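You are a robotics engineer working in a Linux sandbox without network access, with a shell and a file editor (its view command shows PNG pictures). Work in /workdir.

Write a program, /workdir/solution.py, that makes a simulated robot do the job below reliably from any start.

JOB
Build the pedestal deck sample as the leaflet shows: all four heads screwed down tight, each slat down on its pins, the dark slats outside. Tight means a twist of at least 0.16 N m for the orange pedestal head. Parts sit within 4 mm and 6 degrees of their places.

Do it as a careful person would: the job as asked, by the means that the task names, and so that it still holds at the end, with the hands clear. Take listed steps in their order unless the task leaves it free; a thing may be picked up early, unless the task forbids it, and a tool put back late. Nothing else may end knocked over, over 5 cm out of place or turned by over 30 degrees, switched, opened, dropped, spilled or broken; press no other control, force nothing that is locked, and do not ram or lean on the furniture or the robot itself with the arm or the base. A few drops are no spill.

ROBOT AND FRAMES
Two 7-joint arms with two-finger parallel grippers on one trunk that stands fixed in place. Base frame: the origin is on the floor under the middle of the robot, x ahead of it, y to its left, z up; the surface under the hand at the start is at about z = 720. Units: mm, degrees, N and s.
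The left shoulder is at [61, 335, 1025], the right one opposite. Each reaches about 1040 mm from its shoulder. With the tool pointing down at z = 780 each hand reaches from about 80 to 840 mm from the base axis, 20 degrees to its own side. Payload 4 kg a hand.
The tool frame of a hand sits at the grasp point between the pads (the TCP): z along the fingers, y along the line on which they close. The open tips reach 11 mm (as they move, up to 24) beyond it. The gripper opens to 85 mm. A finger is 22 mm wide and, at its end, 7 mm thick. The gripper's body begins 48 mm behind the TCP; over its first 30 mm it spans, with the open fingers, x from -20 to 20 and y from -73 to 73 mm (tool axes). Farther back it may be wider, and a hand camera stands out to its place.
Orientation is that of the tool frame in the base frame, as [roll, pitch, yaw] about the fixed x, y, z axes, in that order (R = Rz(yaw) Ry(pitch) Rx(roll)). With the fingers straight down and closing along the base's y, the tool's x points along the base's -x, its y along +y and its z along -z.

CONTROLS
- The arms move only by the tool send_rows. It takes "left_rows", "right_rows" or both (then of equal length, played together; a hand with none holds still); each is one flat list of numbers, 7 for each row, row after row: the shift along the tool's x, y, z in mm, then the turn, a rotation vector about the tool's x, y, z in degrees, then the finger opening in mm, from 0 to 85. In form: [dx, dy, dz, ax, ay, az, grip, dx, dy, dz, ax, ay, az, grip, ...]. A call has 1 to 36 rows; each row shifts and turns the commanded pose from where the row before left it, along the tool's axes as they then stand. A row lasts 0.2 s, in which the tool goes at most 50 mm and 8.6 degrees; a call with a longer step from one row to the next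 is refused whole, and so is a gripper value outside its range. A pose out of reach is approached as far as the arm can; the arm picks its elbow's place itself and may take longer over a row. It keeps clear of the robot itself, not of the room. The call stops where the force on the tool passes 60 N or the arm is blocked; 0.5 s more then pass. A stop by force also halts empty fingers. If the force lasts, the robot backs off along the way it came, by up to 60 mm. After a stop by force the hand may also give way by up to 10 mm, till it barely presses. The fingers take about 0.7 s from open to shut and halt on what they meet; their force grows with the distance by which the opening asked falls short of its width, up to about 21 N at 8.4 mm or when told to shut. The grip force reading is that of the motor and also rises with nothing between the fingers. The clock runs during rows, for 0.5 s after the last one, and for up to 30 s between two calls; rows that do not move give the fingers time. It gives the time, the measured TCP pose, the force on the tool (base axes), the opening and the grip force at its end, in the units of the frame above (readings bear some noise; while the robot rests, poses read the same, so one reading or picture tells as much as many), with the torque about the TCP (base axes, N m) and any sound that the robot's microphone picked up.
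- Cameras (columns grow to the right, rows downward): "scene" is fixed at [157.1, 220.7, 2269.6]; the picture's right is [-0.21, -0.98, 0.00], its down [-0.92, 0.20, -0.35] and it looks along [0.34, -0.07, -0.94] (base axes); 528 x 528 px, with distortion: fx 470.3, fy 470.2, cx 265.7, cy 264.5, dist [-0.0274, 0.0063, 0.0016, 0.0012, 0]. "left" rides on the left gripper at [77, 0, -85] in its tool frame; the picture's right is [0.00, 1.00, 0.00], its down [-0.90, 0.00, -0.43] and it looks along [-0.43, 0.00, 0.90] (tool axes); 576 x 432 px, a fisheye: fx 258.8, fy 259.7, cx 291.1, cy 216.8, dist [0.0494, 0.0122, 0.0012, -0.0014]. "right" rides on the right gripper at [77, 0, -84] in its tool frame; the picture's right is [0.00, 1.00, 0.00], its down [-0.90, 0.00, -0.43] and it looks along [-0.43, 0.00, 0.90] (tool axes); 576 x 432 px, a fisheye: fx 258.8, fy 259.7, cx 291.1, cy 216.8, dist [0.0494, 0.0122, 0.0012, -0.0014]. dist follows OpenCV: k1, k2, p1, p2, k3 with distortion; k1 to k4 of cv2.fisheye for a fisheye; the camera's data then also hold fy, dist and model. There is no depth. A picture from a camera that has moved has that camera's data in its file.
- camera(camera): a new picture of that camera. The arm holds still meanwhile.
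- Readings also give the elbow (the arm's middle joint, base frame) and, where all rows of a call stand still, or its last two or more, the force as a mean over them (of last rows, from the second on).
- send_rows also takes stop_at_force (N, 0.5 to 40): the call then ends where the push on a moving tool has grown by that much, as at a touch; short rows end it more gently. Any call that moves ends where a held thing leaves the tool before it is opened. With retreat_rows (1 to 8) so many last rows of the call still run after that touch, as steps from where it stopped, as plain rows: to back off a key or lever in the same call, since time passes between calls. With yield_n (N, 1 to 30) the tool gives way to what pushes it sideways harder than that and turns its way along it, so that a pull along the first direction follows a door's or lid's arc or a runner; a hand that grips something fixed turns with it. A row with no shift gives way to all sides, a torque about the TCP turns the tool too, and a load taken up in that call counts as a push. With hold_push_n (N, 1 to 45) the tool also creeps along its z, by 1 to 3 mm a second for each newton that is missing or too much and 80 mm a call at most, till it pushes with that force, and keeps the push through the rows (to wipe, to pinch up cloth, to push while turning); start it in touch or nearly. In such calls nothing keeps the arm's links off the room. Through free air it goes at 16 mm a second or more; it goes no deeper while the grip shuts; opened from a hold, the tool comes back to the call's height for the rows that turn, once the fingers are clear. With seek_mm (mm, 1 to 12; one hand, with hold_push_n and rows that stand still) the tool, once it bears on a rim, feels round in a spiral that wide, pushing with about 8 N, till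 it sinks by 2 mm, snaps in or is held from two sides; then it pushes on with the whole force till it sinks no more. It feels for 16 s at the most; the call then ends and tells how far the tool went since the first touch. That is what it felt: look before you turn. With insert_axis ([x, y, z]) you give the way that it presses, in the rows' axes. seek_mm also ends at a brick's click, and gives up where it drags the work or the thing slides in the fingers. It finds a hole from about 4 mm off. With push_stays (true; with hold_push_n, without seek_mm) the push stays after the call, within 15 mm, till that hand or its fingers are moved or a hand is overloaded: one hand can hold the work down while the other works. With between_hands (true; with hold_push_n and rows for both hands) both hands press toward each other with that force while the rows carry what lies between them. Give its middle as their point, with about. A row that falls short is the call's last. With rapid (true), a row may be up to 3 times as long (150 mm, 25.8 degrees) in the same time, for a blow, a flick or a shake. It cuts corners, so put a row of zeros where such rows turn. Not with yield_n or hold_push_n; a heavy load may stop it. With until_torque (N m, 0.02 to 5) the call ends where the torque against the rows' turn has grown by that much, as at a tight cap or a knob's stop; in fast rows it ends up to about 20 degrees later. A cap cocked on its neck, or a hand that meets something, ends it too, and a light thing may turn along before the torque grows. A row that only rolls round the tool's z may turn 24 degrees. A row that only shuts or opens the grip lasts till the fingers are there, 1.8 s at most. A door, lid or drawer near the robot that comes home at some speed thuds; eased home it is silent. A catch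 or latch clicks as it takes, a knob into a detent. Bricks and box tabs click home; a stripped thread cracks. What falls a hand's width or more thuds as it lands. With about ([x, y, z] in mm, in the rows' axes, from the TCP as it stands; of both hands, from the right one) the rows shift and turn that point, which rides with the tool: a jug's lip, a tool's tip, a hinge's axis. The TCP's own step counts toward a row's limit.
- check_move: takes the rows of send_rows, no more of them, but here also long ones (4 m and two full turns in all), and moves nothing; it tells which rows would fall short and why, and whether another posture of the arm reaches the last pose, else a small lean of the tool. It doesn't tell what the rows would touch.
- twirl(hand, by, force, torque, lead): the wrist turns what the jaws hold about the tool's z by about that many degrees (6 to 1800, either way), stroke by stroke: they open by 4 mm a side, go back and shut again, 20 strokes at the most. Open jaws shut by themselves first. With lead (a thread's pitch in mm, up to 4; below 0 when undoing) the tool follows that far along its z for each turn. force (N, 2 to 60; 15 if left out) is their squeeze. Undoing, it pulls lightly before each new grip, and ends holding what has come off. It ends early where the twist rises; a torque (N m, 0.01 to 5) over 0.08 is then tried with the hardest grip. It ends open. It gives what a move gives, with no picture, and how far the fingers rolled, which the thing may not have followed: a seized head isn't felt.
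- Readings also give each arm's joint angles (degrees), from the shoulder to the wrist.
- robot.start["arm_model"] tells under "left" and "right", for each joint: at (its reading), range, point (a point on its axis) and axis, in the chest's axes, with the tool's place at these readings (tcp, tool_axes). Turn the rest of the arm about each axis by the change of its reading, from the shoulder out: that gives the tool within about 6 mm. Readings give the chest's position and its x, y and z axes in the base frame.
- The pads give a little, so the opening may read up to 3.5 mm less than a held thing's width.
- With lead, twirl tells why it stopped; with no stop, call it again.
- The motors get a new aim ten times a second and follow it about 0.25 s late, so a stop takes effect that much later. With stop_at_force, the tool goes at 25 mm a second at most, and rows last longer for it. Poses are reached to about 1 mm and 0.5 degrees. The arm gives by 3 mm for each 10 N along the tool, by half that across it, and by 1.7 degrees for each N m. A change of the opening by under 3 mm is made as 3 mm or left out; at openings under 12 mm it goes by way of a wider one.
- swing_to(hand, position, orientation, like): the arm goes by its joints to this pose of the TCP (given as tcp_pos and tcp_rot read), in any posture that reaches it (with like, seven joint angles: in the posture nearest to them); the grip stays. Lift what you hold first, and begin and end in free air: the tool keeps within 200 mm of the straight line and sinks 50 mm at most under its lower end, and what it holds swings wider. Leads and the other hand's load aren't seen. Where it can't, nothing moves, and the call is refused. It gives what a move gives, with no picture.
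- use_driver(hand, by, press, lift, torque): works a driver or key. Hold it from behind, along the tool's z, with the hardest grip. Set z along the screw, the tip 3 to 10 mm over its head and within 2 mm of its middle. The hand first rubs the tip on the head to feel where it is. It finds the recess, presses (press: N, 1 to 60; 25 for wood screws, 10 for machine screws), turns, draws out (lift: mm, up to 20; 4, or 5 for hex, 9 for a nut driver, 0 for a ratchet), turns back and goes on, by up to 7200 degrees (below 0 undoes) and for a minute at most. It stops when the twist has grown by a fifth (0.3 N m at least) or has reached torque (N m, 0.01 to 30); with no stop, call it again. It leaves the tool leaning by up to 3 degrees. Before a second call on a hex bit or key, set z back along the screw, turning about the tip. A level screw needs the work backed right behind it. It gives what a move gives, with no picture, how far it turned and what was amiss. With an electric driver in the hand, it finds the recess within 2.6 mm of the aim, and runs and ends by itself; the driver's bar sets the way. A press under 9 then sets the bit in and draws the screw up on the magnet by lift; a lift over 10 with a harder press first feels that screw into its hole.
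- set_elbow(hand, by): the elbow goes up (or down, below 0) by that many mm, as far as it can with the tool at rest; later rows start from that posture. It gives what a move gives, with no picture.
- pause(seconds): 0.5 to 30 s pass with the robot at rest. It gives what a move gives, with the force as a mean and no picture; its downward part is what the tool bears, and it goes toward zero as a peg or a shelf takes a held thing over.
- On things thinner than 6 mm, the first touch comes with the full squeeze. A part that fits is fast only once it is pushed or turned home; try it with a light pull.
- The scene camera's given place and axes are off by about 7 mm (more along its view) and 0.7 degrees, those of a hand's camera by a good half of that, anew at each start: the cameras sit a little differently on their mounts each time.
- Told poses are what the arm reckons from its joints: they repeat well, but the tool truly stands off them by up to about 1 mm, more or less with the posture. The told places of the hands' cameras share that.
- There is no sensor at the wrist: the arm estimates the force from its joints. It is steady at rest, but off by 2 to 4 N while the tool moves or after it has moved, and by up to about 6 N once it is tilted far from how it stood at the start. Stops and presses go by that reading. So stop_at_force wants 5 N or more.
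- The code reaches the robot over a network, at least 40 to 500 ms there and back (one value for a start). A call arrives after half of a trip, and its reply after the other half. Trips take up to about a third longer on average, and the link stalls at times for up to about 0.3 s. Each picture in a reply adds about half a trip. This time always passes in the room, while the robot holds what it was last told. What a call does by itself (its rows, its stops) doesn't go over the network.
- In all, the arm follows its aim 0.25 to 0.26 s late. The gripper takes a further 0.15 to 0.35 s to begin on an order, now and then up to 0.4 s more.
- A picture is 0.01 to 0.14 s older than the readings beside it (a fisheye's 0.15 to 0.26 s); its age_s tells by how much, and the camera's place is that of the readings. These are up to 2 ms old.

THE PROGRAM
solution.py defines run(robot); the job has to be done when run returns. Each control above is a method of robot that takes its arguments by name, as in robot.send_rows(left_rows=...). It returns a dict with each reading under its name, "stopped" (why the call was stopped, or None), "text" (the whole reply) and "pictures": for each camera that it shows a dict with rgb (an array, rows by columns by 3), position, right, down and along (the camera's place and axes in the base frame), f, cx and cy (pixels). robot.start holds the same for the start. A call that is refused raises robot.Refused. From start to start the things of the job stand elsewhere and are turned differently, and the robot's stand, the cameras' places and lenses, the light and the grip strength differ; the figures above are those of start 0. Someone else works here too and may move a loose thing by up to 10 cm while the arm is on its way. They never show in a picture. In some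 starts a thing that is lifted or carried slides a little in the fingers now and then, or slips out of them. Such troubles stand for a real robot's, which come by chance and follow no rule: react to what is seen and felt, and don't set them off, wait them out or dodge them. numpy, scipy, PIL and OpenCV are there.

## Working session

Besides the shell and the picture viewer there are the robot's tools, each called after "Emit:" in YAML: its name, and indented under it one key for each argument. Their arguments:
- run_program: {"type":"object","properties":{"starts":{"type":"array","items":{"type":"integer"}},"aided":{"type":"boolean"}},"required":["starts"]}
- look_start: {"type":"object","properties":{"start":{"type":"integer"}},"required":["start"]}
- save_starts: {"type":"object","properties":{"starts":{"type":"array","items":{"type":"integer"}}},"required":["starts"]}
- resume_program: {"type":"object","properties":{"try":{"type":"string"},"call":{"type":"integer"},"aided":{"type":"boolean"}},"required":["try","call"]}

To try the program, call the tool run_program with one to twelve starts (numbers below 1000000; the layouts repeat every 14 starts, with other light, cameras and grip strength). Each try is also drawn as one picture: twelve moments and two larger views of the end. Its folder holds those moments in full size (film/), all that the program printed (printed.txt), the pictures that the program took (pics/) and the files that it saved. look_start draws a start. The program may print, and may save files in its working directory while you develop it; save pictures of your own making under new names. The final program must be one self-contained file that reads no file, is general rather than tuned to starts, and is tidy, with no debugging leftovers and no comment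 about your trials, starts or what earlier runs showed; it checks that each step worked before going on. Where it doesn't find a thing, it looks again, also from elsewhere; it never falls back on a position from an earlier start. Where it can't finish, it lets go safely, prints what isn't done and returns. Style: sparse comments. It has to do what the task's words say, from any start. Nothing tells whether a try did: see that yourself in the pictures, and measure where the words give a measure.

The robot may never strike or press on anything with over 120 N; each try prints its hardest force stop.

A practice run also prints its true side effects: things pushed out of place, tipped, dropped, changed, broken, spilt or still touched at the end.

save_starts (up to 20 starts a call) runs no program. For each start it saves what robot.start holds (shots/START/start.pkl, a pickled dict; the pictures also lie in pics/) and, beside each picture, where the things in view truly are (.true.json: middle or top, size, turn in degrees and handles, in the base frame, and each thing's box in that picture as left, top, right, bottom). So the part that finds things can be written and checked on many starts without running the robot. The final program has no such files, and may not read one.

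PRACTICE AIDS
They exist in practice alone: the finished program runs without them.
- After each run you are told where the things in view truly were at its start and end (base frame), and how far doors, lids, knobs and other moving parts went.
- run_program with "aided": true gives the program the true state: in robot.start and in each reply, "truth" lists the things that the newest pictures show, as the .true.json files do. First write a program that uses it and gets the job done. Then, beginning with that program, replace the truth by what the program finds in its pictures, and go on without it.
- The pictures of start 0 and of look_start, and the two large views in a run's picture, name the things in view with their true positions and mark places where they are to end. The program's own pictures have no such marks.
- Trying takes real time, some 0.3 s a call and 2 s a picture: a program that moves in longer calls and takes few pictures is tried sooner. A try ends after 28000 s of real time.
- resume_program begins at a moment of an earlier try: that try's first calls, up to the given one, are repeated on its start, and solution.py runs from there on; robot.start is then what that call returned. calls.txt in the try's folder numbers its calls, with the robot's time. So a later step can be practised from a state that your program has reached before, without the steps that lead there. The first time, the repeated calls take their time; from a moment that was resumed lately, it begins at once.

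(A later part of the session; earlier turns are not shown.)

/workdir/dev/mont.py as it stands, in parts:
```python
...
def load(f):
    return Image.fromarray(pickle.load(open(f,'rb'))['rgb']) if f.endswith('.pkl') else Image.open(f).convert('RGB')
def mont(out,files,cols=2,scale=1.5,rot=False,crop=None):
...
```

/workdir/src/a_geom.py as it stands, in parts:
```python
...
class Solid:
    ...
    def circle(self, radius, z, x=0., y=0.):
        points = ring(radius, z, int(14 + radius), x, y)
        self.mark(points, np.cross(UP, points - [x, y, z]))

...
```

```bash
cd /workdir && cat src/b_shapes.py src/c_vision.py
```

```text
# Each part's origin is the middle of its underside; its x runs along its length.
STUD_X, STUD_Y = 85., 52.
PINS = (-78., -26., 26., 78.)
SLOT = 116.


def paver_shape(t=12., r=42., e=3., sx=STUD_X, sy=STUD_Y, rs=18.3, rt=15.5,hx=134.7,hy=114.7):
    s = Solid().box((-hx, hx), (-hy, hy), (0, t))
    s.profile([(hx, 0), (hx, t)], 2*hy)
    for x, y in grid((-sx, sx), (-sy, sy)):
        s.lathe([(r, t), (r, t + e), (27, 21)], x, y)
        s.lathe([(27, 21), (27, 24)], x, y)
        s.lathe([(rs, 24), (rs, 42), (rt, 46)], x, y)
        for radius, z in ((r, t), (r, t + e), (rt, 46)):
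            s.circle(radius, z, x, y)
    return s


def head_shape(r=27.5, h=30., rp=5.):
    s = Solid().piece(np.vstack([ring(r, 0, 12), ring(r, h, 12)]))
    s.prism(ring(r, 0, 12), ring(r, h, 12))
    s.lathe([(rp, h), (rp, 47), (2.5, 52)], sides=8)
    return s


def pad_shape(r=24., rh=6.):
    s = Solid()
    s.lathe([(r, 0), (r, 8)], sides=24)
    for radius, z in ((r, 0), (r, 8), (rh, 8)):
        s.circle(radius, z)
    return s


def joist_shape(h=28., a=109., b=123., d=14., rh=6., rp=4.5, lip=28., ph=34., pt=2.):
    s = Solid().box((-127, 127), (-15, 15), (0, d)).box((-a, a), (-15, 15), (0, h))
    s.profile([(127, 0), (127, lip), (b, lip), (b, d), (a, d), (a, h)], 30)
    for side in (-1, 1):
        s.box((side * b, side * 127), (-15, 15), (0, lip))
        s.circle(rh, h, side * STUD_Y)
    for x in PINS:
        s.lathe([(rp, h), (rp, ph), (pt, 38)], x, sides=8)
        s.circle(rp, h, x)
    return s


def rim_shape(a=69., b=101., d=10.):
    s = Solid().box((-130, 130), (-6, 6), (d, 47))
    for x in ((-130, -b), (-a, a), (b, 130)):
        s.box(x, (-6, 6), (0, 47))
    s.profile([(a, 0), (a, d), (b, d), (b, 0), (130, 0), (130, 47)], 12)
    return s


def slat_shape():
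    s = Solid().box((-130, 130), (-24, 24), (0, 20))
    s.profile([(130, 0), (130, 20)], 48)
    return s


def tip(gap):
    """How far the finger tips reach beyond the TCP."""
    return float(np.interp(gap, (0, 12, 30, 48, 54, 70, 85), (24.3, 24.3, 23.3, 21., 19.9, 16.2, 11.2)))


def hand_shape(gap):
    s, h, t = Solid(), gap / 2, tip(gap)
    for side in (-1, 1):
        for half, outline in ((11, [(h, t), (h + 7.5, t), (h + 14, t - 22), (h + 14, t - 38), (h, t - 38)]),
                              (19.5, [(h + 1, t - 37), (h + 14, t - 37), (h + 14, t - 48), (20, -80), (5, -74)]),
                              (14, [(h + 8, t - 35), (h + 31, t - 40), (h + 33, t - 48), (68, -88), (40, -88)])):
            s.piece([(x, side * y, z) for x in (-half, half) for y, z in outline])
    s.piece(np.vstack([grid((-19, 19), (-20, 20), (-48,)), ring(40, -72, 8), ring(40, -200, 8)]))
    return s


# ---------------------------------------------------------------- pictures

def camera_pose(picture):
    T = shift(*picture['position'])
    axes = np.array([picture['right'], picture['down'], picture['along']]).T
    T[:3, :3] = Rotation.from_matrix(axes).as_matrix()
    return T


class Camera:
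    """A hand's fisheye. Its mount on the tool is corrected by calibration."""

    def __init__(self, picture, tool):
        self.told = inv(tool) @ camera_pose(picture)
        self.mount = self.told.copy()
        self.focal = np.array([picture['f'], picture['fy']])
        self.centre = np.array([picture['cx'], picture['cy']])
        self.bend = [*picture['dist'][::-1], 1.]

    def pixels(self, points):
        r = np.hypot(points[..., 0], points[..., 1]) + 1e-9
        angle = np.minimum(np.arctan2(r, points[..., 2]), 1.6)
        return self.centre + self.focal * points[..., :2] * (angle * np.polyval(self.bend, angle ** 2) / r)[..., None]


def sample(image, pixels):
    flat = pixels.reshape(-1, 2).astype(np.float32)
    block = np.resize(flat, (len(flat) // 512 + 1, 512, 2))
    values = cv2.remap(image, block, None, cv2.INTER_LINEAR, borderMode=cv2.BORDER_REPLICATE)
    return values.reshape(-1, *image.shape[2:])[:len(flat)].reshape(pixels.shape[:-1] + image.shape[2:])


class View:
    def __init__(self, picture, camera, gap):
        self.camera, self.hand = camera, hand_shape(gap)
        self.tool = camera_pose(picture) @ inv(camera.told)
        self.image = cv2.GaussianBlur(np.asarray(picture['rgb'], np.float32), (0, 0), .7)

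    @property
    def pose(self):
        return self.tool @ self.camera.mount

    def pixels(self, points):
        return self.camera.pixels(apply(inv(self.pose), points))

    def shows(self, points, others=(), margin=0.):
        """Which points lie in the picture and are hidden neither by the hand nor by the other things."""
        px, eye = self.pixels(points), self.pose[:3, 3]
        seen = (px > 6).all(1) & (px < np.array(self.image.shape[1::-1]) - 7).all(1)
        seen &= np.linalg.norm(px - self.camera.centre, axis=1) < .515 * self.image.shape[1]
        for solid, pose, grow in [(self.hand, self.tool, 1.5)] + [(o.solid, o.pose, margin) for o in others]:
            back = inv(pose)
            seen[seen] = ~solid.hides(apply(back, eye), apply(back, points[seen]), grow)
        return seen
```

```bash
cd /workdir && cat dev/base0.py dev/cal1.py dev/cal4.py dev/cal0.py dev/mont.py
```

```text
import numpy as np, cv2, pickle
from scipy.spatial.transform import Rotation as Rot
DOWN = np.diag([-1., 1., -1.])
def rz(a): return Rot.from_euler('z', a, degrees=True).as_matrix()
def ry(a): return Rot.from_euler('y', a, degrees=True).as_matrix()
def rx(a): return Rot.from_euler('x', a, degrees=True).as_matrix()
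class Arm:
    def __init__(s, robot, name):
        s.robot, s.name = robot, name
        s.grip = 85.
        s.take(robot.start)
        s.grip = min(85., s.gap)
    def take(s, r):
        s.r = r
        s.p = np.array(r[s.name+'_tcp_pos'], float)
        s.R = Rot.from_euler('xyz', r[s.name+'_tcp_rot'], degrees=True).as_matrix()
        s.gap = r[s.name+'_finger_gap']; s.f = np.array(r[s.name+'_wrist_force'])
        return r
    def rows(s, way, step=45., turn=8.):
        out = []; p, R = s.p, s.R
        for q, Q, g in way:
            q = np.array(q, float)
            rv = Rot.from_matrix(R.T @ Q).as_rotvec(degrees=True)
            n = int(max(1, np.ceil(np.linalg.norm(q-p)/step), np.ceil(np.linalg.norm(rv)/turn)))
            d = (q-p)/n
            for i in range(n):
                out.append([*(R.T @ d), *(rv/n), g])
                R = R @ Rot.from_rotvec(rv/n, degrees=True).as_matrix()
            p = q
        return out
    def send(s, rows, **kw):
        for i in range(0, len(rows), 36):
            r = s.take(s.robot.send_rows(**{s.name+'_rows': [float(v) for row in rows[i:i+36] for v in row]}, **kw))
            if r['stopped']: print('STOP', r['stopped']); break
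        return r
    def go(s, p, R=None, g=None, step=45., **kw):
        if g is not None: s.grip = g
        R = s.R if R is None else R
        r = s.send(s.rows([(p, R, s.grip)], step), **kw)
        print(s.name, 'go', np.round(p,1), 'err', np.round(s.p-p,1), np.round(Rot.from_matrix(s.R@R.T).as_rotvec(degrees=True),1), 'f', s.f, 'gap', s.gap, 't', r['clock'], r[s.name+'_joint angles'], list(r.get('pictures',{})))
        return r
    def shot(s, tag):
        r = s.robot.camera(camera=s.name)
        pic = dict(r['pictures'][s.name]); pic['p']=s.p; pic['R']=s.R; pic['truth']=r.get('truth'); pic['gap']=s.gap
        pickle.dump(pic, open(tag+'.pkl','wb'))
        return r
D0=np.diag([1.,-1.,-1.])
def ori(psi, tilt=0., roll=0.): return rz(psi)@D0@ry(tilt)@rx(roll)
def spin(A,p,psis):
    r=A.send(A.rows([(A.p+(np.array(p)-A.p)*(i+1)/len(psis),ori(a),A.grip) for i,a in enumerate(psis)]))
    print('spin',A.p,r[A.name+'_tcp_rot'],r[A.name+'_joint angles'],r[A.name+'_elbow'])
def grip(A,g,n=1):
    A.grip=g; r=A.send([[0]*6+[g]]*n); print('grip',g,A.gap,r[A.name+'_gripper_force'],r['clock'],A.f)
import time
class Timed:
    def __init__(s,r): s.r=r; s.start=r.start; s.clock=r.start.get('clock',0)
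    def __getattr__(s,n):
        def f(**k):
            t=time.time(); o=getattr(s.r,n)(**k); c=o.get('clock',s.clock); print('  [%s real %.1f sim %.1f]'%(n,time.time()-t,c-s.clock)); s.clock=c; return o
        return f
def shot(A,t,what=None):
    A.take(A.robot.pause(seconds=.5)); r=A.shot(t)
    if what and r.get('truth'):
        T=r['truth']; T=T['things'] if isinstance(T,dict) else T
        print('TRUTH',[(x['centre'],x['yaw'],x['tilt'],x['foot_top_z']) for x in T if what in x['name'] and abs(x['centre'][1]-A.p[1])<60])
def words(r): print('TEXT',[l for l in r['text'].split('\n') if not l.startswith(('right_','chest','left_elbow'))])
from cal0 import *
exec(open('src/b_shapes.py').read()); exec(open('src/c_vision.py').read())
def traces(solid,pose,view,reach,sil=True):
    eye=apply(inv(pose),view.pose[:3,3]); P,Tn=solid.edges(eye)
    ok=~solid.hides(eye,P+.3*unit(eye-P),-.05)&view.shows(apply(pose,P))
    idx=np.flatnonzero(ok);P,Tn=P[ok],Tn[ok]
    side=unit(np.cross(Tn,P-eye))*np.linalg.norm(P-eye,axis=1,keepdims=True)/260*1.0
    a,b=[solid.hides(eye,eye+3*(P+s*side-eye)) for s in (1,-1)]
    C=inv(view.pose)@pose
    uv=view.camera.pixels(apply(C,P)); t=unit(view.camera.pixels(apply(C,P+.2*Tn))-uv); n=np.c_[-t[:,1],t[:,0]]
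    s=np.arange(-reach-1,reach+1.01,.5)
    prof=sum(sample(view.image,uv[:,None]+s[None,:,None]*n[:,None]+k*t[:,None]) for k in (-1,0,1))/3
    g=np.linalg.norm(prof[:,2:]-prof[:,:-2],axis=-1); s=s[1:-1]
    pk=(g[:,1:-1]>=g[:,:-2])&(g[:,1:-1]>g[:,2:]); sc=np.sqrt(g[:,1:-1])*pk*np.exp(-(s[1:-1]/reach)**2*2)
    k=sc.argmax(1)+1;i=np.arange(len(k)); l,m,r=g[i,k-1],g[i,k],g[i,k+1]
    off=s[k]+.25*(l-r)/(l-2*m+r-1e-6); w=np.clip((m-4)/20,0,1)*(sc.max(1)>0)
    return idx,uv+n*np.where(w>0,off,0)[:,None],n,w,uv
def draw(view,solid,pose,sc=3,im=None):
    if im is None: im=cv2.resize(np.clip(view.image,0,255).astype(np.uint8),None,fx=sc,fy=sc,interpolation=cv2.INTER_CUBIC)
    idx,tg,n,w,uv=traces(solid,pose,view,2)
    for p in uv: cv2.circle(im,tuple(np.round((p+.5)*sc-.5).astype(int)),1,(0,255,0),-1)
    return im
def gfit(make,geo,views,pose,sp,sm,reaches=(12,8,5,3,2,2,2)):
    names=list(geo); cam=views[0].camera; m0=cam.mount.copy()
    sig=np.r_[sp,sm,[2.]*len(names)]+1e-6; x=np.zeros(len(sig)); g0=np.array([geo[k] for k in names],float)
    for reach in reaches:
        cam.mount=m0@nudge(x[6:12]); T=pose@nudge(x[:6]); g=g0+x[12:]+1e-3*np.pi
        S=make(**dict(zip(names,g))); dS=[make(**dict(zip(names,g+1e-4*e))) for e in np.eye(len(g))]
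        D=[]
        for v in views:
            idx,tg,n,w,uv=traces(S,T,v,reach); eye=apply(inv(T),v.pose[:3,3]); P=S.edges(eye)[0][idx]
            D.append((v,P,np.array([(d.edges(eye)[0][idx]-P)*1e4 for d in dS]).reshape(len(dS),len(P),3),tg,n,w))
        x0=x.copy()
        def res(x):
            return np.concatenate([w*((cam.pixels(apply(inv(v.tool@m0@nudge(x[6:12]))@pose@nudge(x[:6]),P+np.tensordot(x[12:]-x0[12:],dP,1)))-tg)*n).sum(1) for v,P,dP,tg,n,w in D]+[x/sig*.3])
        free=sig>1e-4
        def r2(y):
            z=x.copy(); z[free]=y; return res(z)
        o=least_squares(r2,x[free],loss='cauchy',f_scale=reach/6); x[free]=o.x
    cam.mount=m0@nudge(x[6:12]); T=pose@nudge(x[:6]); g=dict(zip(names,(g0+x[12:]).round(2).tolist()))
    print('pose',T[:3,3],rotvec(T),'mount',x[6:12],g,'med',np.median(np.abs(o.fun[o.fun!=0])).round(3))
    return T,make(**g)
def views(names,run='004_start2',cam=None):
    cs=[L(n,run) for n in names.split()]; cam=cam or Camera(cs[0],cs[0]['tool'])
    return [View(c,cam,c['gap']) for c in cs]
if __name__=='__main__':
    V=views('c0 c1 c2 c3 c4 c5 c6 c7')
    T,S=gfit(paver_shape,{},V,shift(688,183,731)@turn(z=90),[5,5,5,0,0,2],[5,5,5,1,1,1])
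    T,S=gfit(paver_shape,dict(t=12,r=42,e=2,sx=85,sy=52,rs=17,rt=14.5),V,T,[5,5,5,0,0,2],[5,5,5,1,1,1],(4,3,2,2,2))
    cam=V[0].camera; print(cam.mount,cam.told, rotvec(inv(cam.told)@cam.mount)); np.save('dev/mount2L.npy',cam.mount)
    for v in V: gfit(lambda:S,{},[v],T,[5,5,5,0,0,2],[0]*6,(3,2,2))
    mont('pics/a.png',[draw(V[i],S,T)[200:1000,300:1400] for i in (1,4,6,7)],scale=.85,rot=True)
from cal1 import *
import copy
def yz(obs):
    A=[];b=[]
    for c,uv in obs:
        v=ray(c,np.array(uv)/1.25)[0];n=np.array([v[2],-v[1]]);A.append(n);b.append(n@c['position'][1:])
    return np.linalg.lstsq(np.array(A),np.array(b),rcond=None)[0]
r='006_start13';R0,R1,R3,L5=[L(n,r) for n in ('R0','R1','R3','L5')]
print('bench top',yz([(R0,(25,60)),(R0,(140,390)),(R1,(1160-720,470)),(R1,(1393-720,430))]))
print('bench low',yz([(R0,(52,60)),(R0,(170,385)),(R1,(1090-720,443))]))
print('table',onz(R0,np.array([(160,103),(300,455)])/1.25,720),onz(R1,np.array([(1330-720,330)])/1.25,720),onz(L5,np.array([(950-720,745),(995-720,545),(1017-720,563),(1380-720,681)])/1.25,720))
print('board',onz(R0,np.array([(202,113),(283,366)])/1.25,731),onz(L5,np.array([(1030-720,593),(988-720,906)])/1.25,731))
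def fingers(t=10.5,w=11.,th=7.,h=42.5,l=37.):
    s=Solid()
    for k in (-1,1):
        s.box((-w,w),(k*h,k*(h+th)),(t-38,t))
        s.line((-w,k*h,t-32),(-w,k*h,t-1),1.5); s.line((-w+1,k*h,t),(w-1,k*h,t),1.5); s.line((w,k*(h+1),t),(w,k*(h+th-1),t),.4); s.line((w,k*(h+th),t-1),(w,k*(h+th),t-7),1)
    return s
for s in (0,1,4,12,13):
  for side,names in (('L','L0 L1 L2 L3'),('R','R0 R4 R5')):
    print(s,side)
    V=views(names,'006_start%d'%s); cam=V[0].camera
    T,S=gfit(paver_shape,{},V,shift(688+50*(s==1),183,731)@turn(z=90),[5,5,5,0,0,2],[5,5,5,1,1,1])
    if side=='L': gfit(paver_shape,dict(hx=134.7,hy=114.7,r=42),V,T,[5,5,5,0,0,2],[0]*6,(2,2))
    V=views(' '.join(side+str(i) for i in range(6)),'006_start%d'%s,cam)
    for v in V: v.tool=np.eye(4); v.hand=Solid()
    gfit(fingers,dict(w=11,th=7),V,np.eye(4),[3,3,3,0,0,0],[0]*6)
import sys,pickle; sys.path.insert(0,'dev')
exec(open('src/a_geom.py').read())
from cam import *
from mont import *
from scipy.optimize import least_squares
np.set_printoptions(precision=2,suppress=True,linewidth=200)
def L(n,run='004_start2'):
    c=pickle.load(open(f'runs/{run}/{n}.pkl','rb')); T=np.eye(4); T[:3,:3]=np.array([c['right'],c['down'],c['along']]).T; T[:3,3]=c['position']; c['T']=T
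    c['tool']=np.eye(4); c['tool'][:3,:3]=c['R']; c['tool'][:3,3]=c['p']
    c['im']=cv2.GaussianBlur(c['rgb'].astype(np.float32),(0,0),.6); return c
def pc(c,P):
    return project(dict(c,position=[0,0,0],right=[1,0,0],down=[0,1,0],along=[0,0,1]),P)
if __name__=='__main__':
    mont('pics/a.png',[L('c7')['rgb'][190:310,120:370],L('c6')['rgb'][130:290,170:420],L('c4')['rgb'][80:240,170:420],L('r1')['rgb'][150:310,110:360]],scale=3.6,rot=True)
import sys,pickle
from PIL import Image
def load(f):
    return Image.fromarray(pickle.load(open(f,'rb'))['rgb']) if f.endswith('.pkl') else Image.open(f).convert('RGB')
def mont(out,files,cols=2,scale=1.5,rot=False,crop=None):
    ims=[load(f) if isinstance(f,str) else Image.fromarray(f) for f in files]
    if crop: ims=[i.crop(crop) for i in ims]
    if rot: ims=[i.rotate(180) for i in ims]
    ims=[i.resize((int(i.width*scale),int(i.height*scale)),Image.LANCZOS) for i in ims]
    w=max(i.width for i in ims);h=max(i.height for i in ims)
    m=Image.new('RGB',(w*min(cols,len(ims)),h*((len(ims)+cols-1)//cols)))
    for k,i in enumerate(ims): m.paste(i,(k%cols*w,k//cols*h))
    m.save(out)
```

```bash
cd /workdir && cat dev/col2.py dev/cam.py dev/ortho.py; cat shots/0/pics/000_scene.true.json | head -c 2500; ls runs/006_start13 shots/0 shots/0/pics; python3 -c "
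import sys; sys.path.insert(0,'dev')
from mont import *
mont('pics/a.png',['runs/006_start13/%s%d.pkl'%(s,i) for s in 'LR' for i in range(6)],cols=3,scale=1.1)"
```

```text
from cal1 import *
import json,collections
SH={'pad':pad_shape(),'head':head_shape(),'alum':joist_shape(),'rim':rim_shape(),'sand':slat_shape(),'walnut':slat_shape()}
acc=collections.defaultdict(list)
for s in (0,1,4,12,13):
    dx=50*(s==1)
    things=[('paver',paver_shape(),shift(688+dx,183,731)@turn(z=90)),('ply',Solid().box((514,820),(-383,748),(720,731)),shift(dx)),('red',Solid().box((492,835),(-428,795),(700,720)),shift(dx))]
    for t in json.load(open(f'shots/{s}/pics/000_left.true.json'))['things']:
        k=[k for k in SH if k in t['name']][0]
        things.append((k if t['tilt']<3 else 'x',SH[k],shift(*t['centre'])@turn(z=t['yaw']+90*(k=='alum'))@shift(z=-t['size'][2]/2)))
    for side in 'LR':
        V=views(' '.join(side+str(i) for i in range(6)),'006_start%d'%s); cam=V[0].camera
        import io,contextlib
        with contextlib.redirect_stdout(io.StringIO()): gfit(paver_shape,{},V[:4] if side=='L' else [V[0]]+V[4:],things[0][2],[1,1,.1,0,0,1],[5,5,5,1,1,1])
        loc=collections.defaultdict(list); pv=[]
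        for i,v in enumerate(V):
            c=L(side+str(i),'006_start%d'%s)
            uv=grid(np.arange(0,432,3),np.arange(0,576,3))[:,::-1]; r=ray(dict(c,right=[1,0,0],down=[0,1,0],along=[0,0,1]),uv)@v.pose[:3,:3].T; e=v.pose[:3,3]
            best=np.full(len(uv),450.);lab=np.zeros(len(uv),np.uint8);names=['none']
            for k,S,T in things+[('x',v.hand,v.tool)]:
                o=apply(inv(T),e);d=r@T[:3,:3]
                for j,P in enumerate(S.pieces):
                    rate=P[:,:3]@d.T+1e-9;t=(-P[:,:3]@o-P[:,3])[:,None]/rate;a=np.where(rate<0,t,0);t0=a.max(0);hit=(t0<np.where(rate>0,t,1e9).min(0))&(t0<best)
                    top=P[a.argmax(0),2]>.5; n='black' if j>0 and k=='paver' else 'pin' if k=='alum' and j>3 else k
                    for nm,m in ((n+'_top',hit&top),(n+'_side',hit&~top)):
                        if nm not in names: names.append(nm)
                        lab[m]=names.index(nm)
                    best[hit]=t0[hit]
            l=np.log(sample(v.image,uv)+4);f=np.c_[l[:,0]-l[:,1],l[:,1]-l[:,2],l[:,1]]
            lab[np.linalg.norm(uv-cam.centre,axis=1)>290]=0
            for j,nm in enumerate(names):
                m=cv2.erode((lab==j).reshape(144,192).astype(np.uint8),np.ones((3,3))).ravel()>0
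                loc[nm].append(f[m])
                if nm=='ply_top': pv.append(np.median(f[m],0))
        ref=np.median(np.vstack(loc['ply_top']),0); print(s,side,ref,np.array(pv)[:,2]-ref[2],np.ptp(pv,axis=0)[:2])
        for k in loc: acc[k].append(np.vstack(loc[k])-ref)
for k in sorted(acc):
    a=np.vstack(acc[k])
    if len(a)>20 and k[0] not in 'xn': print(k.ljust(12),len(a),*[np.percentile(a[:,j],[3,50,97]) for j in range(3)], np.corrcoef(a.T)[[0,0,1],[1,2,2]])
pickle.dump(acc,open('dev/colacc.pkl','wb'))
import numpy as np, cv2
def project(c, P):
    P=np.asarray(P,float); d=P-np.array(c['position'])
    x,y,z=d@np.array(c['right']),d@np.array(c['down']),d@np.array(c['along'])
    k=c['dist']
    if c['model']=='fisheye':
        r=np.hypot(x,y)+1e-9; t=np.arctan2(r,z); t2=t*t
        s=t*(1+t2*(k[0]+t2*(k[1]+t2*(k[2]+t2*k[3]))))/r
        return np.stack([c['cx']+c['f']*x*s,c['cy']+c['fy']*y*s],-1)
    x,y=x/z,y/z; r2=x*x+y*y; s=1+r2*(k[0]+r2*(k[1]+r2*k[4]))
    return np.stack([c['cx']+c['f']*(x*s+2*k[2]*x*y+k[3]*(r2+2*x*x)),c['cy']+c['fy']*(y*s+k[2]*(r2+2*y*y)+2*k[3]*x*y)],-1)
def ray(c,uv):
    uv=np.asarray(uv,float).reshape(-1,2)
    K=np.array([[c['f'],0,c['cx']],[0,c['fy'],c['cy']],[0,0,1]])
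    if c['model']=='fisheye':
        x=(uv[:,0]-c['cx'])/c['f'];y=(uv[:,1]-c['cy'])/c['fy'];rd=np.hypot(x,y)+1e-9;t=rd.copy();k=c['dist']
        for i in range(20):
            t2=t*t;t=rd/(1+t2*(k[0]+t2*(k[1]+t2*(k[2]+t2*k[3]))))
        v=np.stack([x/rd*np.sin(t),y/rd*np.sin(t),np.cos(t)],-1)
    else:
        n=cv2.undistortPoints(uv[:,None],K,np.array(c['dist'],float))[:,0]; v=np.c_[n,np.ones(len(n))]
    v=v@np.array([c['right'],c['down'],c['along']]); return v/np.linalg.norm(v,axis=1,keepdims=True)
def onz(c,uv,z):
    v=ray(c,uv);p=np.array(c['position']);return p+v*((z-p[2])/v[:,2])[:,None]
def tri(obs):
    A=np.zeros((3,3));b=np.zeros(3)
    for c,uv in obs:
        v=ray(c,uv)[0];M=np.eye(3)-np.outer(v,v);A+=M;b+=M@np.array(c['position'])
    return np.linalg.solve(A,b)
import numpy as np, cv2
from cam import *
def ortho(c, x0,x1,y0,y1,z,res=1.0):
    X,Y=np.meshgrid(np.arange(x1,x0,-res),np.arange(y1,y0,-res),indexing='ij')
    uv=project(c,np.stack([X,Y,np.full_like(X,z)],-1).astype(float)).astype(np.float32)
    return cv2.remap(np.ascontiguousarray(c['rgb']),uv[...,0],uv[...,1],cv2.INTER_CUBIC)
{"time_s": 0.0, "things": [{"name": "black joist pad", "centre": [590.0, -146.0, 735.0], "size": [48.0, 48.0, 8.0], "yaw": -101.0, "tilt": 0, "foot_top_z": [731.0, 739.0], "box": [335, 278, 350, 292]}, {"name": "black joist pad", "centre": [684.0, -367.0, 735.0], "size": [48.0, 48.0, 8.0], "yaw": 20.0, "tilt": 0, "foot_top_z": [731.0, 739.0], "box": [389, 242, 403, 255]}, {"name": "black joist pad", "centre": [684.0, -242.0, 735.0], "size": [48.0, 48.0, 8.0], "yaw": 112.0, "tilt": 0, "foot_top_z": [731.0, 739.0], "box": [355, 249, 369, 262]}, {"name": "black joist pad", "centre": [546.0, -389.0, 735.0], "size": [48.0, 48.0, 8.0], "yaw": 103.0, "tilt": 28, "foot_top_z":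 [718.0, 751.0], "box": [408, 283, 420, 291]}, {"name": "aluminum joist", "centre": [673.0, -2.0, 750.0], "size": [30.0, 254.0, 38.0], "yaw": -90.0, "tilt": 0, "foot_top_z": [731.0, 769.0], "box": [285, 234, 309, 305]}, {"name": "ivory rim board", "centre": [668.0, 688.0, 754.0], "size": [260.0, 12.0, 47.0], "yaw": 0.0, "tilt": 0, "foot_top_z": [731.0, 778.0], "box": [89, 268, 102, 346]}, {"name": "aluminum joist", "centre": [673.0, -70.0, 750.0], "size": [30.0, 254.0, 38.0], "yaw": -90.0, "tilt": 0, "foot_top_z": [731.0, 769.0], "box": [303, 230, 329, 302]}, {"name": "ivory rim board", "centre": [668.0, 733.0, 754.0], "size": [260.0, 12.0, 47.0], "yaw": 0.0, "tilt": 0, "foot_top_z": [731.0, 778.0], "box": [76, 270, 88, 349]}, {"name": "walnut deck slat", "centre": [673.0, 378.0, 741.0], "size": [260.0, 48.0, 20.0], "yaw": 0.0, "tilt": 0, "foot_top_z": [731.0, 751.0], "box": [175, 253, 200, 328]}, {"name": "sand deck slat", "centre": [673.0, 458.0, 741.0], "size": [260.0, 48.0, 20.0], "yaw": 0.0, "tilt": 0, "foot_top_z": [731.0, 751.0], "box": [152, 257, 176, 333]}, {"name": "sand deck slat", "centre": [673.0, 618.0, 741.0], "size": [260.0, 48.0, 20.0], "yaw": 0.0, "tilt": 0, "foot_top_z": [731.0, 751.0], "box": [107, 265, 128, 342]}, {"name": "walnut deck slat", "centre": [673.0, 538.0, 741.0], "size": [260.0, 48.0, 20.0], "yaw": 0.0, "tilt": 0, "foot_top_z": [731.0, 751.0], "box": [130, 260, 152, 337]}, {"name": "orange pedestal head", "centre": [840.0, -226.0, 753.0], "size": [54.0, 54.0, 52.0], "yaw": -180.0, "tilt": 17, "foot_top_z": [720.0, 786.0], "box": [340, 208, 354, 225]}, {"name": "orange pedestal head", "centre": [591.0, -238.0, 757.0], "size": [54.0, 54.0, 52.0], "yaw": -159.0, "tilt": 0, "foot_top_z": [731.0, 783.0], "box": [360, 270, 377, 288]}, {"name":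 "orange pedestal head"runs/006_start13:
L0.pkl
L1.pkl
L2.pkl
L3.pkl
L4.pkl
L5.pkl
R0.pkl
R1.pkl
R2.pkl
R3.pkl
R4.pkl
R5.pkl
calls.txt
film
film.png
log.txt
pics
printed.txt
solution.py

shots/0:
pics
start.pkl

shots/0/pics:
000_left.json
000_left.png
000_left.true.json
000_right.json
000_right.png
000_right.true.json
000_scene.json
000_scene.png
000_scene.true.json
```

View /workdir/pics/a.png

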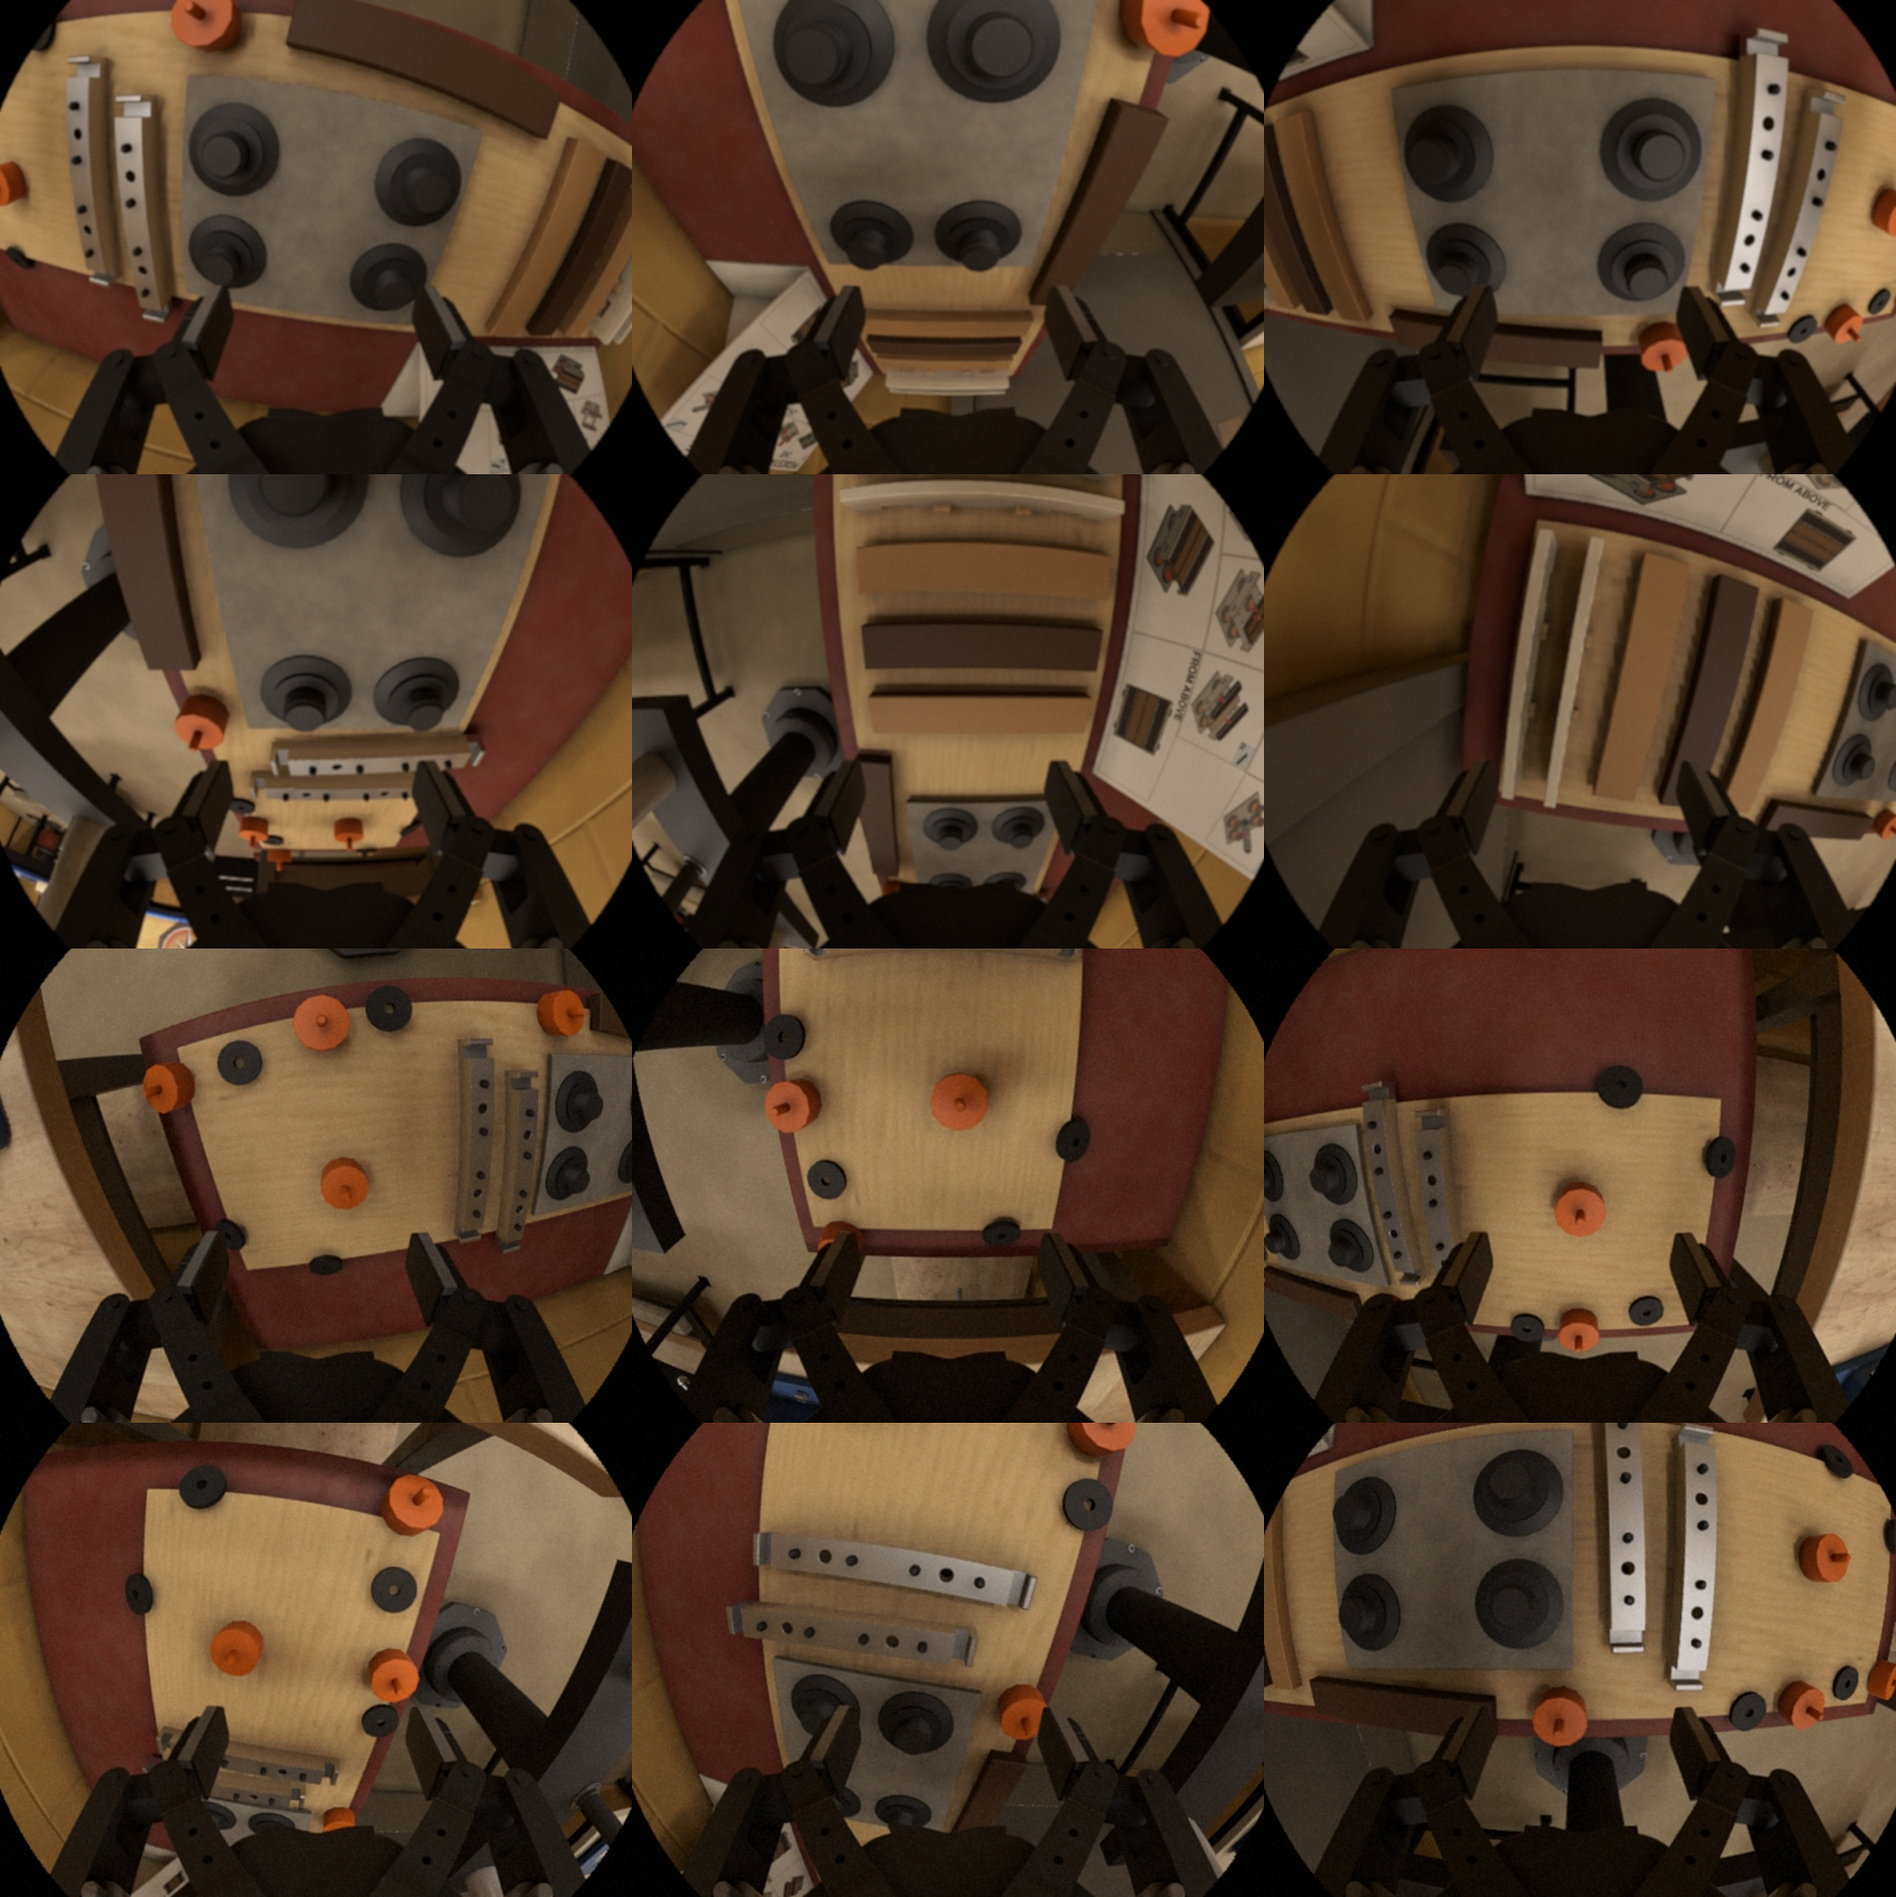

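View /workdir/start0/pics/000_scene.png

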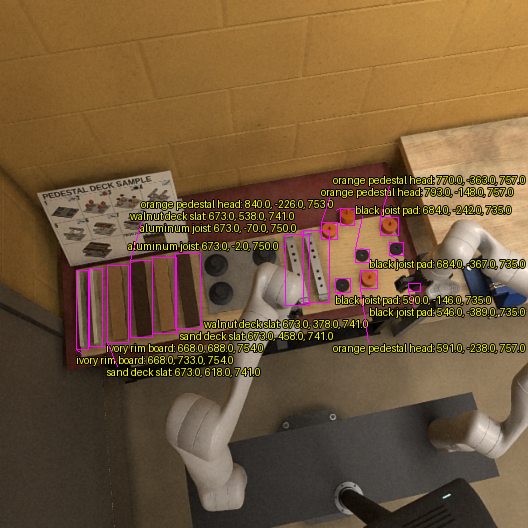

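```bash
cd /workdir && cat > dev/lay.py <<'E'
import json,numpy as np,cv2
ims=[]
for s in range(14):
    im=np.full((230,650,3),255,np.uint8); P=lambda x,y:(int((820-y)/2),int((920-x)/2))
    dx=50*(s==1)
    cv2.rectangle(im,P(488+dx,-432),P(1000,800),(170,170,230),-1)
    cv2.rectangle(im,P(513+dx,-384),P(820+dx,748),(190,230,240),-1); cv2.rectangle(im,P(573+dx,48),P(803+dx,318),(160,160,160),-1)
    seen={}
    for c in ('scene','left','right'):
        for t in json.load(open(f'shots/{s}/pics/000_{c}.true.json'))['things']: seen[tuple(t['centre'])]=t
    for t in seen.values():
        col={'bla':(0,0,0),'ora':(0,100,255),'alu':(200,150,100),'ivo':(100,200,100),'wal':(30,50,90),'san':(60,150,200),'ped':(120,120,120)}[t['name'][:3]]
        x,y,_=t['centre'];a=np.radians(t['yaw']);R=np.array([[np.cos(a),-np.sin(a)],[np.sin(a),np.cos(a)]])
        if t['size'][0]==t['size'][1]: cv2.circle(im,P(x,y),int(t['size'][0]/4),col,-1)
        else: cv2.fillPoly(im,[np.array([P(*(R@(np.array(k)*t['size'][:2]/2)+[x,y])) for k in ((1,1),(1,-1),(-1,-1),(-1,1))])],col)
        if t['tilt']>1: cv2.putText(im,str(t['tilt']),P(x-8,y+16),0,.4,(255,0,0) if col!=(0,0,0) else (255,255,255),1)
    for sy in (335,-335): cv2.circle(im,P(61,sy),726//2,(0,160,0),1)
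    cv2.putText(im,str(s),(5,20),0,.7,(0,0,0),2); ims.append(im)
cv2.imwrite('pics/a.png',np.vstack([np.hstack(ims[i:i+2]) for i in range(0,14,2)]))
E
python3 dev/lay.py; python3 -c "
import pickle
s=pickle.load(open('shots/0/start.pkl','rb')); print(s.keys()); import pprint; pprint.pprint(s['arm_model'],width=200)
for i in range(14):
    s=pickle.load(open(f'shots/{i}/start.pkl','rb')); print(i,s['left_tcp_pos'],s['right_tcp_pos'],s['chest position'],s['left_tcp_rot'],s['right_tcp_rot'])
"
```

```text
dict_keys(['stopped', 'text', 'clock', 'left_tcp_pos', 'left_tcp_rot', 'left_wrist_force', 'left_torque', 'left_finger_gap', 'left_gripper_force', 'left_joint angles', 'left_elbow', 'right_tcp_pos', 'right_tcp_rot', 'right_wrist_force', 'right_torque', 'right_finger_gap', 'right_gripper_force', 'right_joint angles', 'right_elbow', 'chest position', 'chest axes', 'pictures', 'arm_model'])
{'left': {'at': [6.45, 19.51, -29.66, 84.58, 9.7, 78.48, 143.37],
          'axis': [[0.0, 0.0, -1.0], [0.1124, 0.9937, 0.0], [0.3319, -0.0375, 0.9426], [0.5612, 0.811, -0.1653], [0.7862, -0.5848, -0.1999], [0.5968, 0.8024, -0.0002], [-0.0004, 0.0, -1.0]],
          'point': [[60.0, 330.0, -128.4], [60.6, 335.3, 0.0], [131.1, 333.8, 198.3], [197.4, 320.7, 397.6], [357.7, 193.7, 357.0], [440.9, 131.6, 335.9], [440.7, 131.4, 168.4]],
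          'range': [[-175.0, 175.0], [-126.0, 126.0], [-175.0, 175.0], [2.0, 145.0], [-175.0, 175.0], [-117.0, 117.0], [-175.0, 175.0]],
          'slides': [False, False, False, False, False, False, False],
          'tcp': [440.6, 131.4, 26.4],
          'tool_axes': [[-1.0, 0.0001, 0.0004], [0.0001, 1.0, 0.0], [-0.0004, 0.0, -1.0]]},
 'right': {'at': [-40.96, 38.26, -83.72, 90.86, 38.09, 85.37, 135.31],
           'axis': [[0.0, 0.0, 1.0], [0.6555, 0.7552, 0.0], [-0.4677, 0.4059, -0.7852], [-0.5178, 0.5942, 0.6155], [-0.7093, -0.7004, 0.0795], [-0.7026, 0.7116, 0.0007], [-0.0004, -0.0014, 1.0]],
           'point': [[60.0, -330.0, -128.4], [56.5, -334.1, 0.0], [150.7, -424.3, 165.2], [245.8, -505.9, 334.3], [390.3, -356.1, 321.7], [465.3, -281.8, 313.2], [465.3, -281.4, 145.8]],
           'range': [[-175.0, 175.0], [-126.0, 126.0], [-175.0, 175.0], [2.0, 145.0], [-175.0, 175.0], [-117.0, 117.0], [-175.0, 175.0]],
           'slides': [False, False, False, False, False, False, False],
           'tcp': [465.3, -281.2, 3.7],
           'tool_axes': [[-1.0, 0.001, -0.0004], [0.001, 1.0, 0.0014], [0.0004, 0.0014, -1.0]]}}
0 [440.6, 131.1, 1051.3] [465.1, -281.4, 1028.7] [0.0, -0.1, 1024.9] [180.0, 0.0, -180.0] [179.9, 0.0, 179.9]
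1 [423.0, 180.8, 1071.5] [495.1, -224.5, 1042.4] [-0.1, 0.2, 1024.5] [180.0, 0.1, 180.0] [179.9, 0.1, 180.0]
2 [448.9, 99.1, 1039.5] [503.2, -204.6, 989.3] [-0.1, 0.2, 1024.8] [179.9, -0.1, 179.9] [-180.0, 0.0, 180.0]
3 [512.4, 180.3, 1042.7] [541.8, -315.7, 996.7] [0.1, -0.1, 1025.0] [179.9, 0.0, -180.0] [-180.0, 0.0, 180.0]
4 [521.6, 153.4, 1002.0] [461.9, -286.9, 1039.6] [0.0, 0.1, 1024.8] [-180.0, 0.1, -180.0] [179.8, 0.1, 179.9]
5 [527.3, 131.6, 1013.7] [546.5, -308.6, 979.9] [0.1, -0.2, 1024.7] [-180.0, 0.0, 180.0] [-179.9, 0.1, 180.0]
6 [507.4, 193.9, 1016.0] [486.4, -242.2, 1015.1] [0.0, 0.1, 1024.9] [180.0, 0.0, 180.0] [180.0, 0.1, 180.0]
7 [528.7, 127.6, 1030.6] [455.7, -296.3, 1062.7] [0.1, 0.2, 1025.0] [179.9, -0.1, -180.0] [-180.0, 0.0, 179.9]
8 [514.8, 174.0, 1043.8] [489.2, -237.8, 1057.8] [-0.1, 0.1, 1024.8] [-179.9, 0.0, 179.9] [179.9, 0.0, 179.9]
9 [507.5, 194.0, 989.9] [474.8, -265.3, 1043.9] [0.1, 0.1, 1024.7] [-180.0, 0.0, -180.0] [-180.0, 0.1, 179.9]
10 [528.7, 126.9, 1008.9] [480.0, -255.2, 1052.8] [-0.2, -0.1, 1024.9] [-180.0, 0.1, 179.9] [-180.0, 0.1, 179.9]
11 [449.2, 99.8, 1059.9] [450.3, -304.5, 1054.1] [-0.0, 0.1, 1024.6] [180.0, 0.0, 179.9] [-180.0, 0.0, 179.9]
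12 [438.4, 135.3, 1071.7] [412.7, -202.7, 1075.3] [-0.0, 0.0, 1024.9] [-180.0, 0.0, 179.9] [180.0, 0.0, 180.0]
13 [526.3, 134.6, 1025.6] [519.8, -296.1, 1014.5] [-0.2, 0.1, 1024.7] [-180.0, 0.0, -180.0] [180.0, 0.0, -180.0]
```

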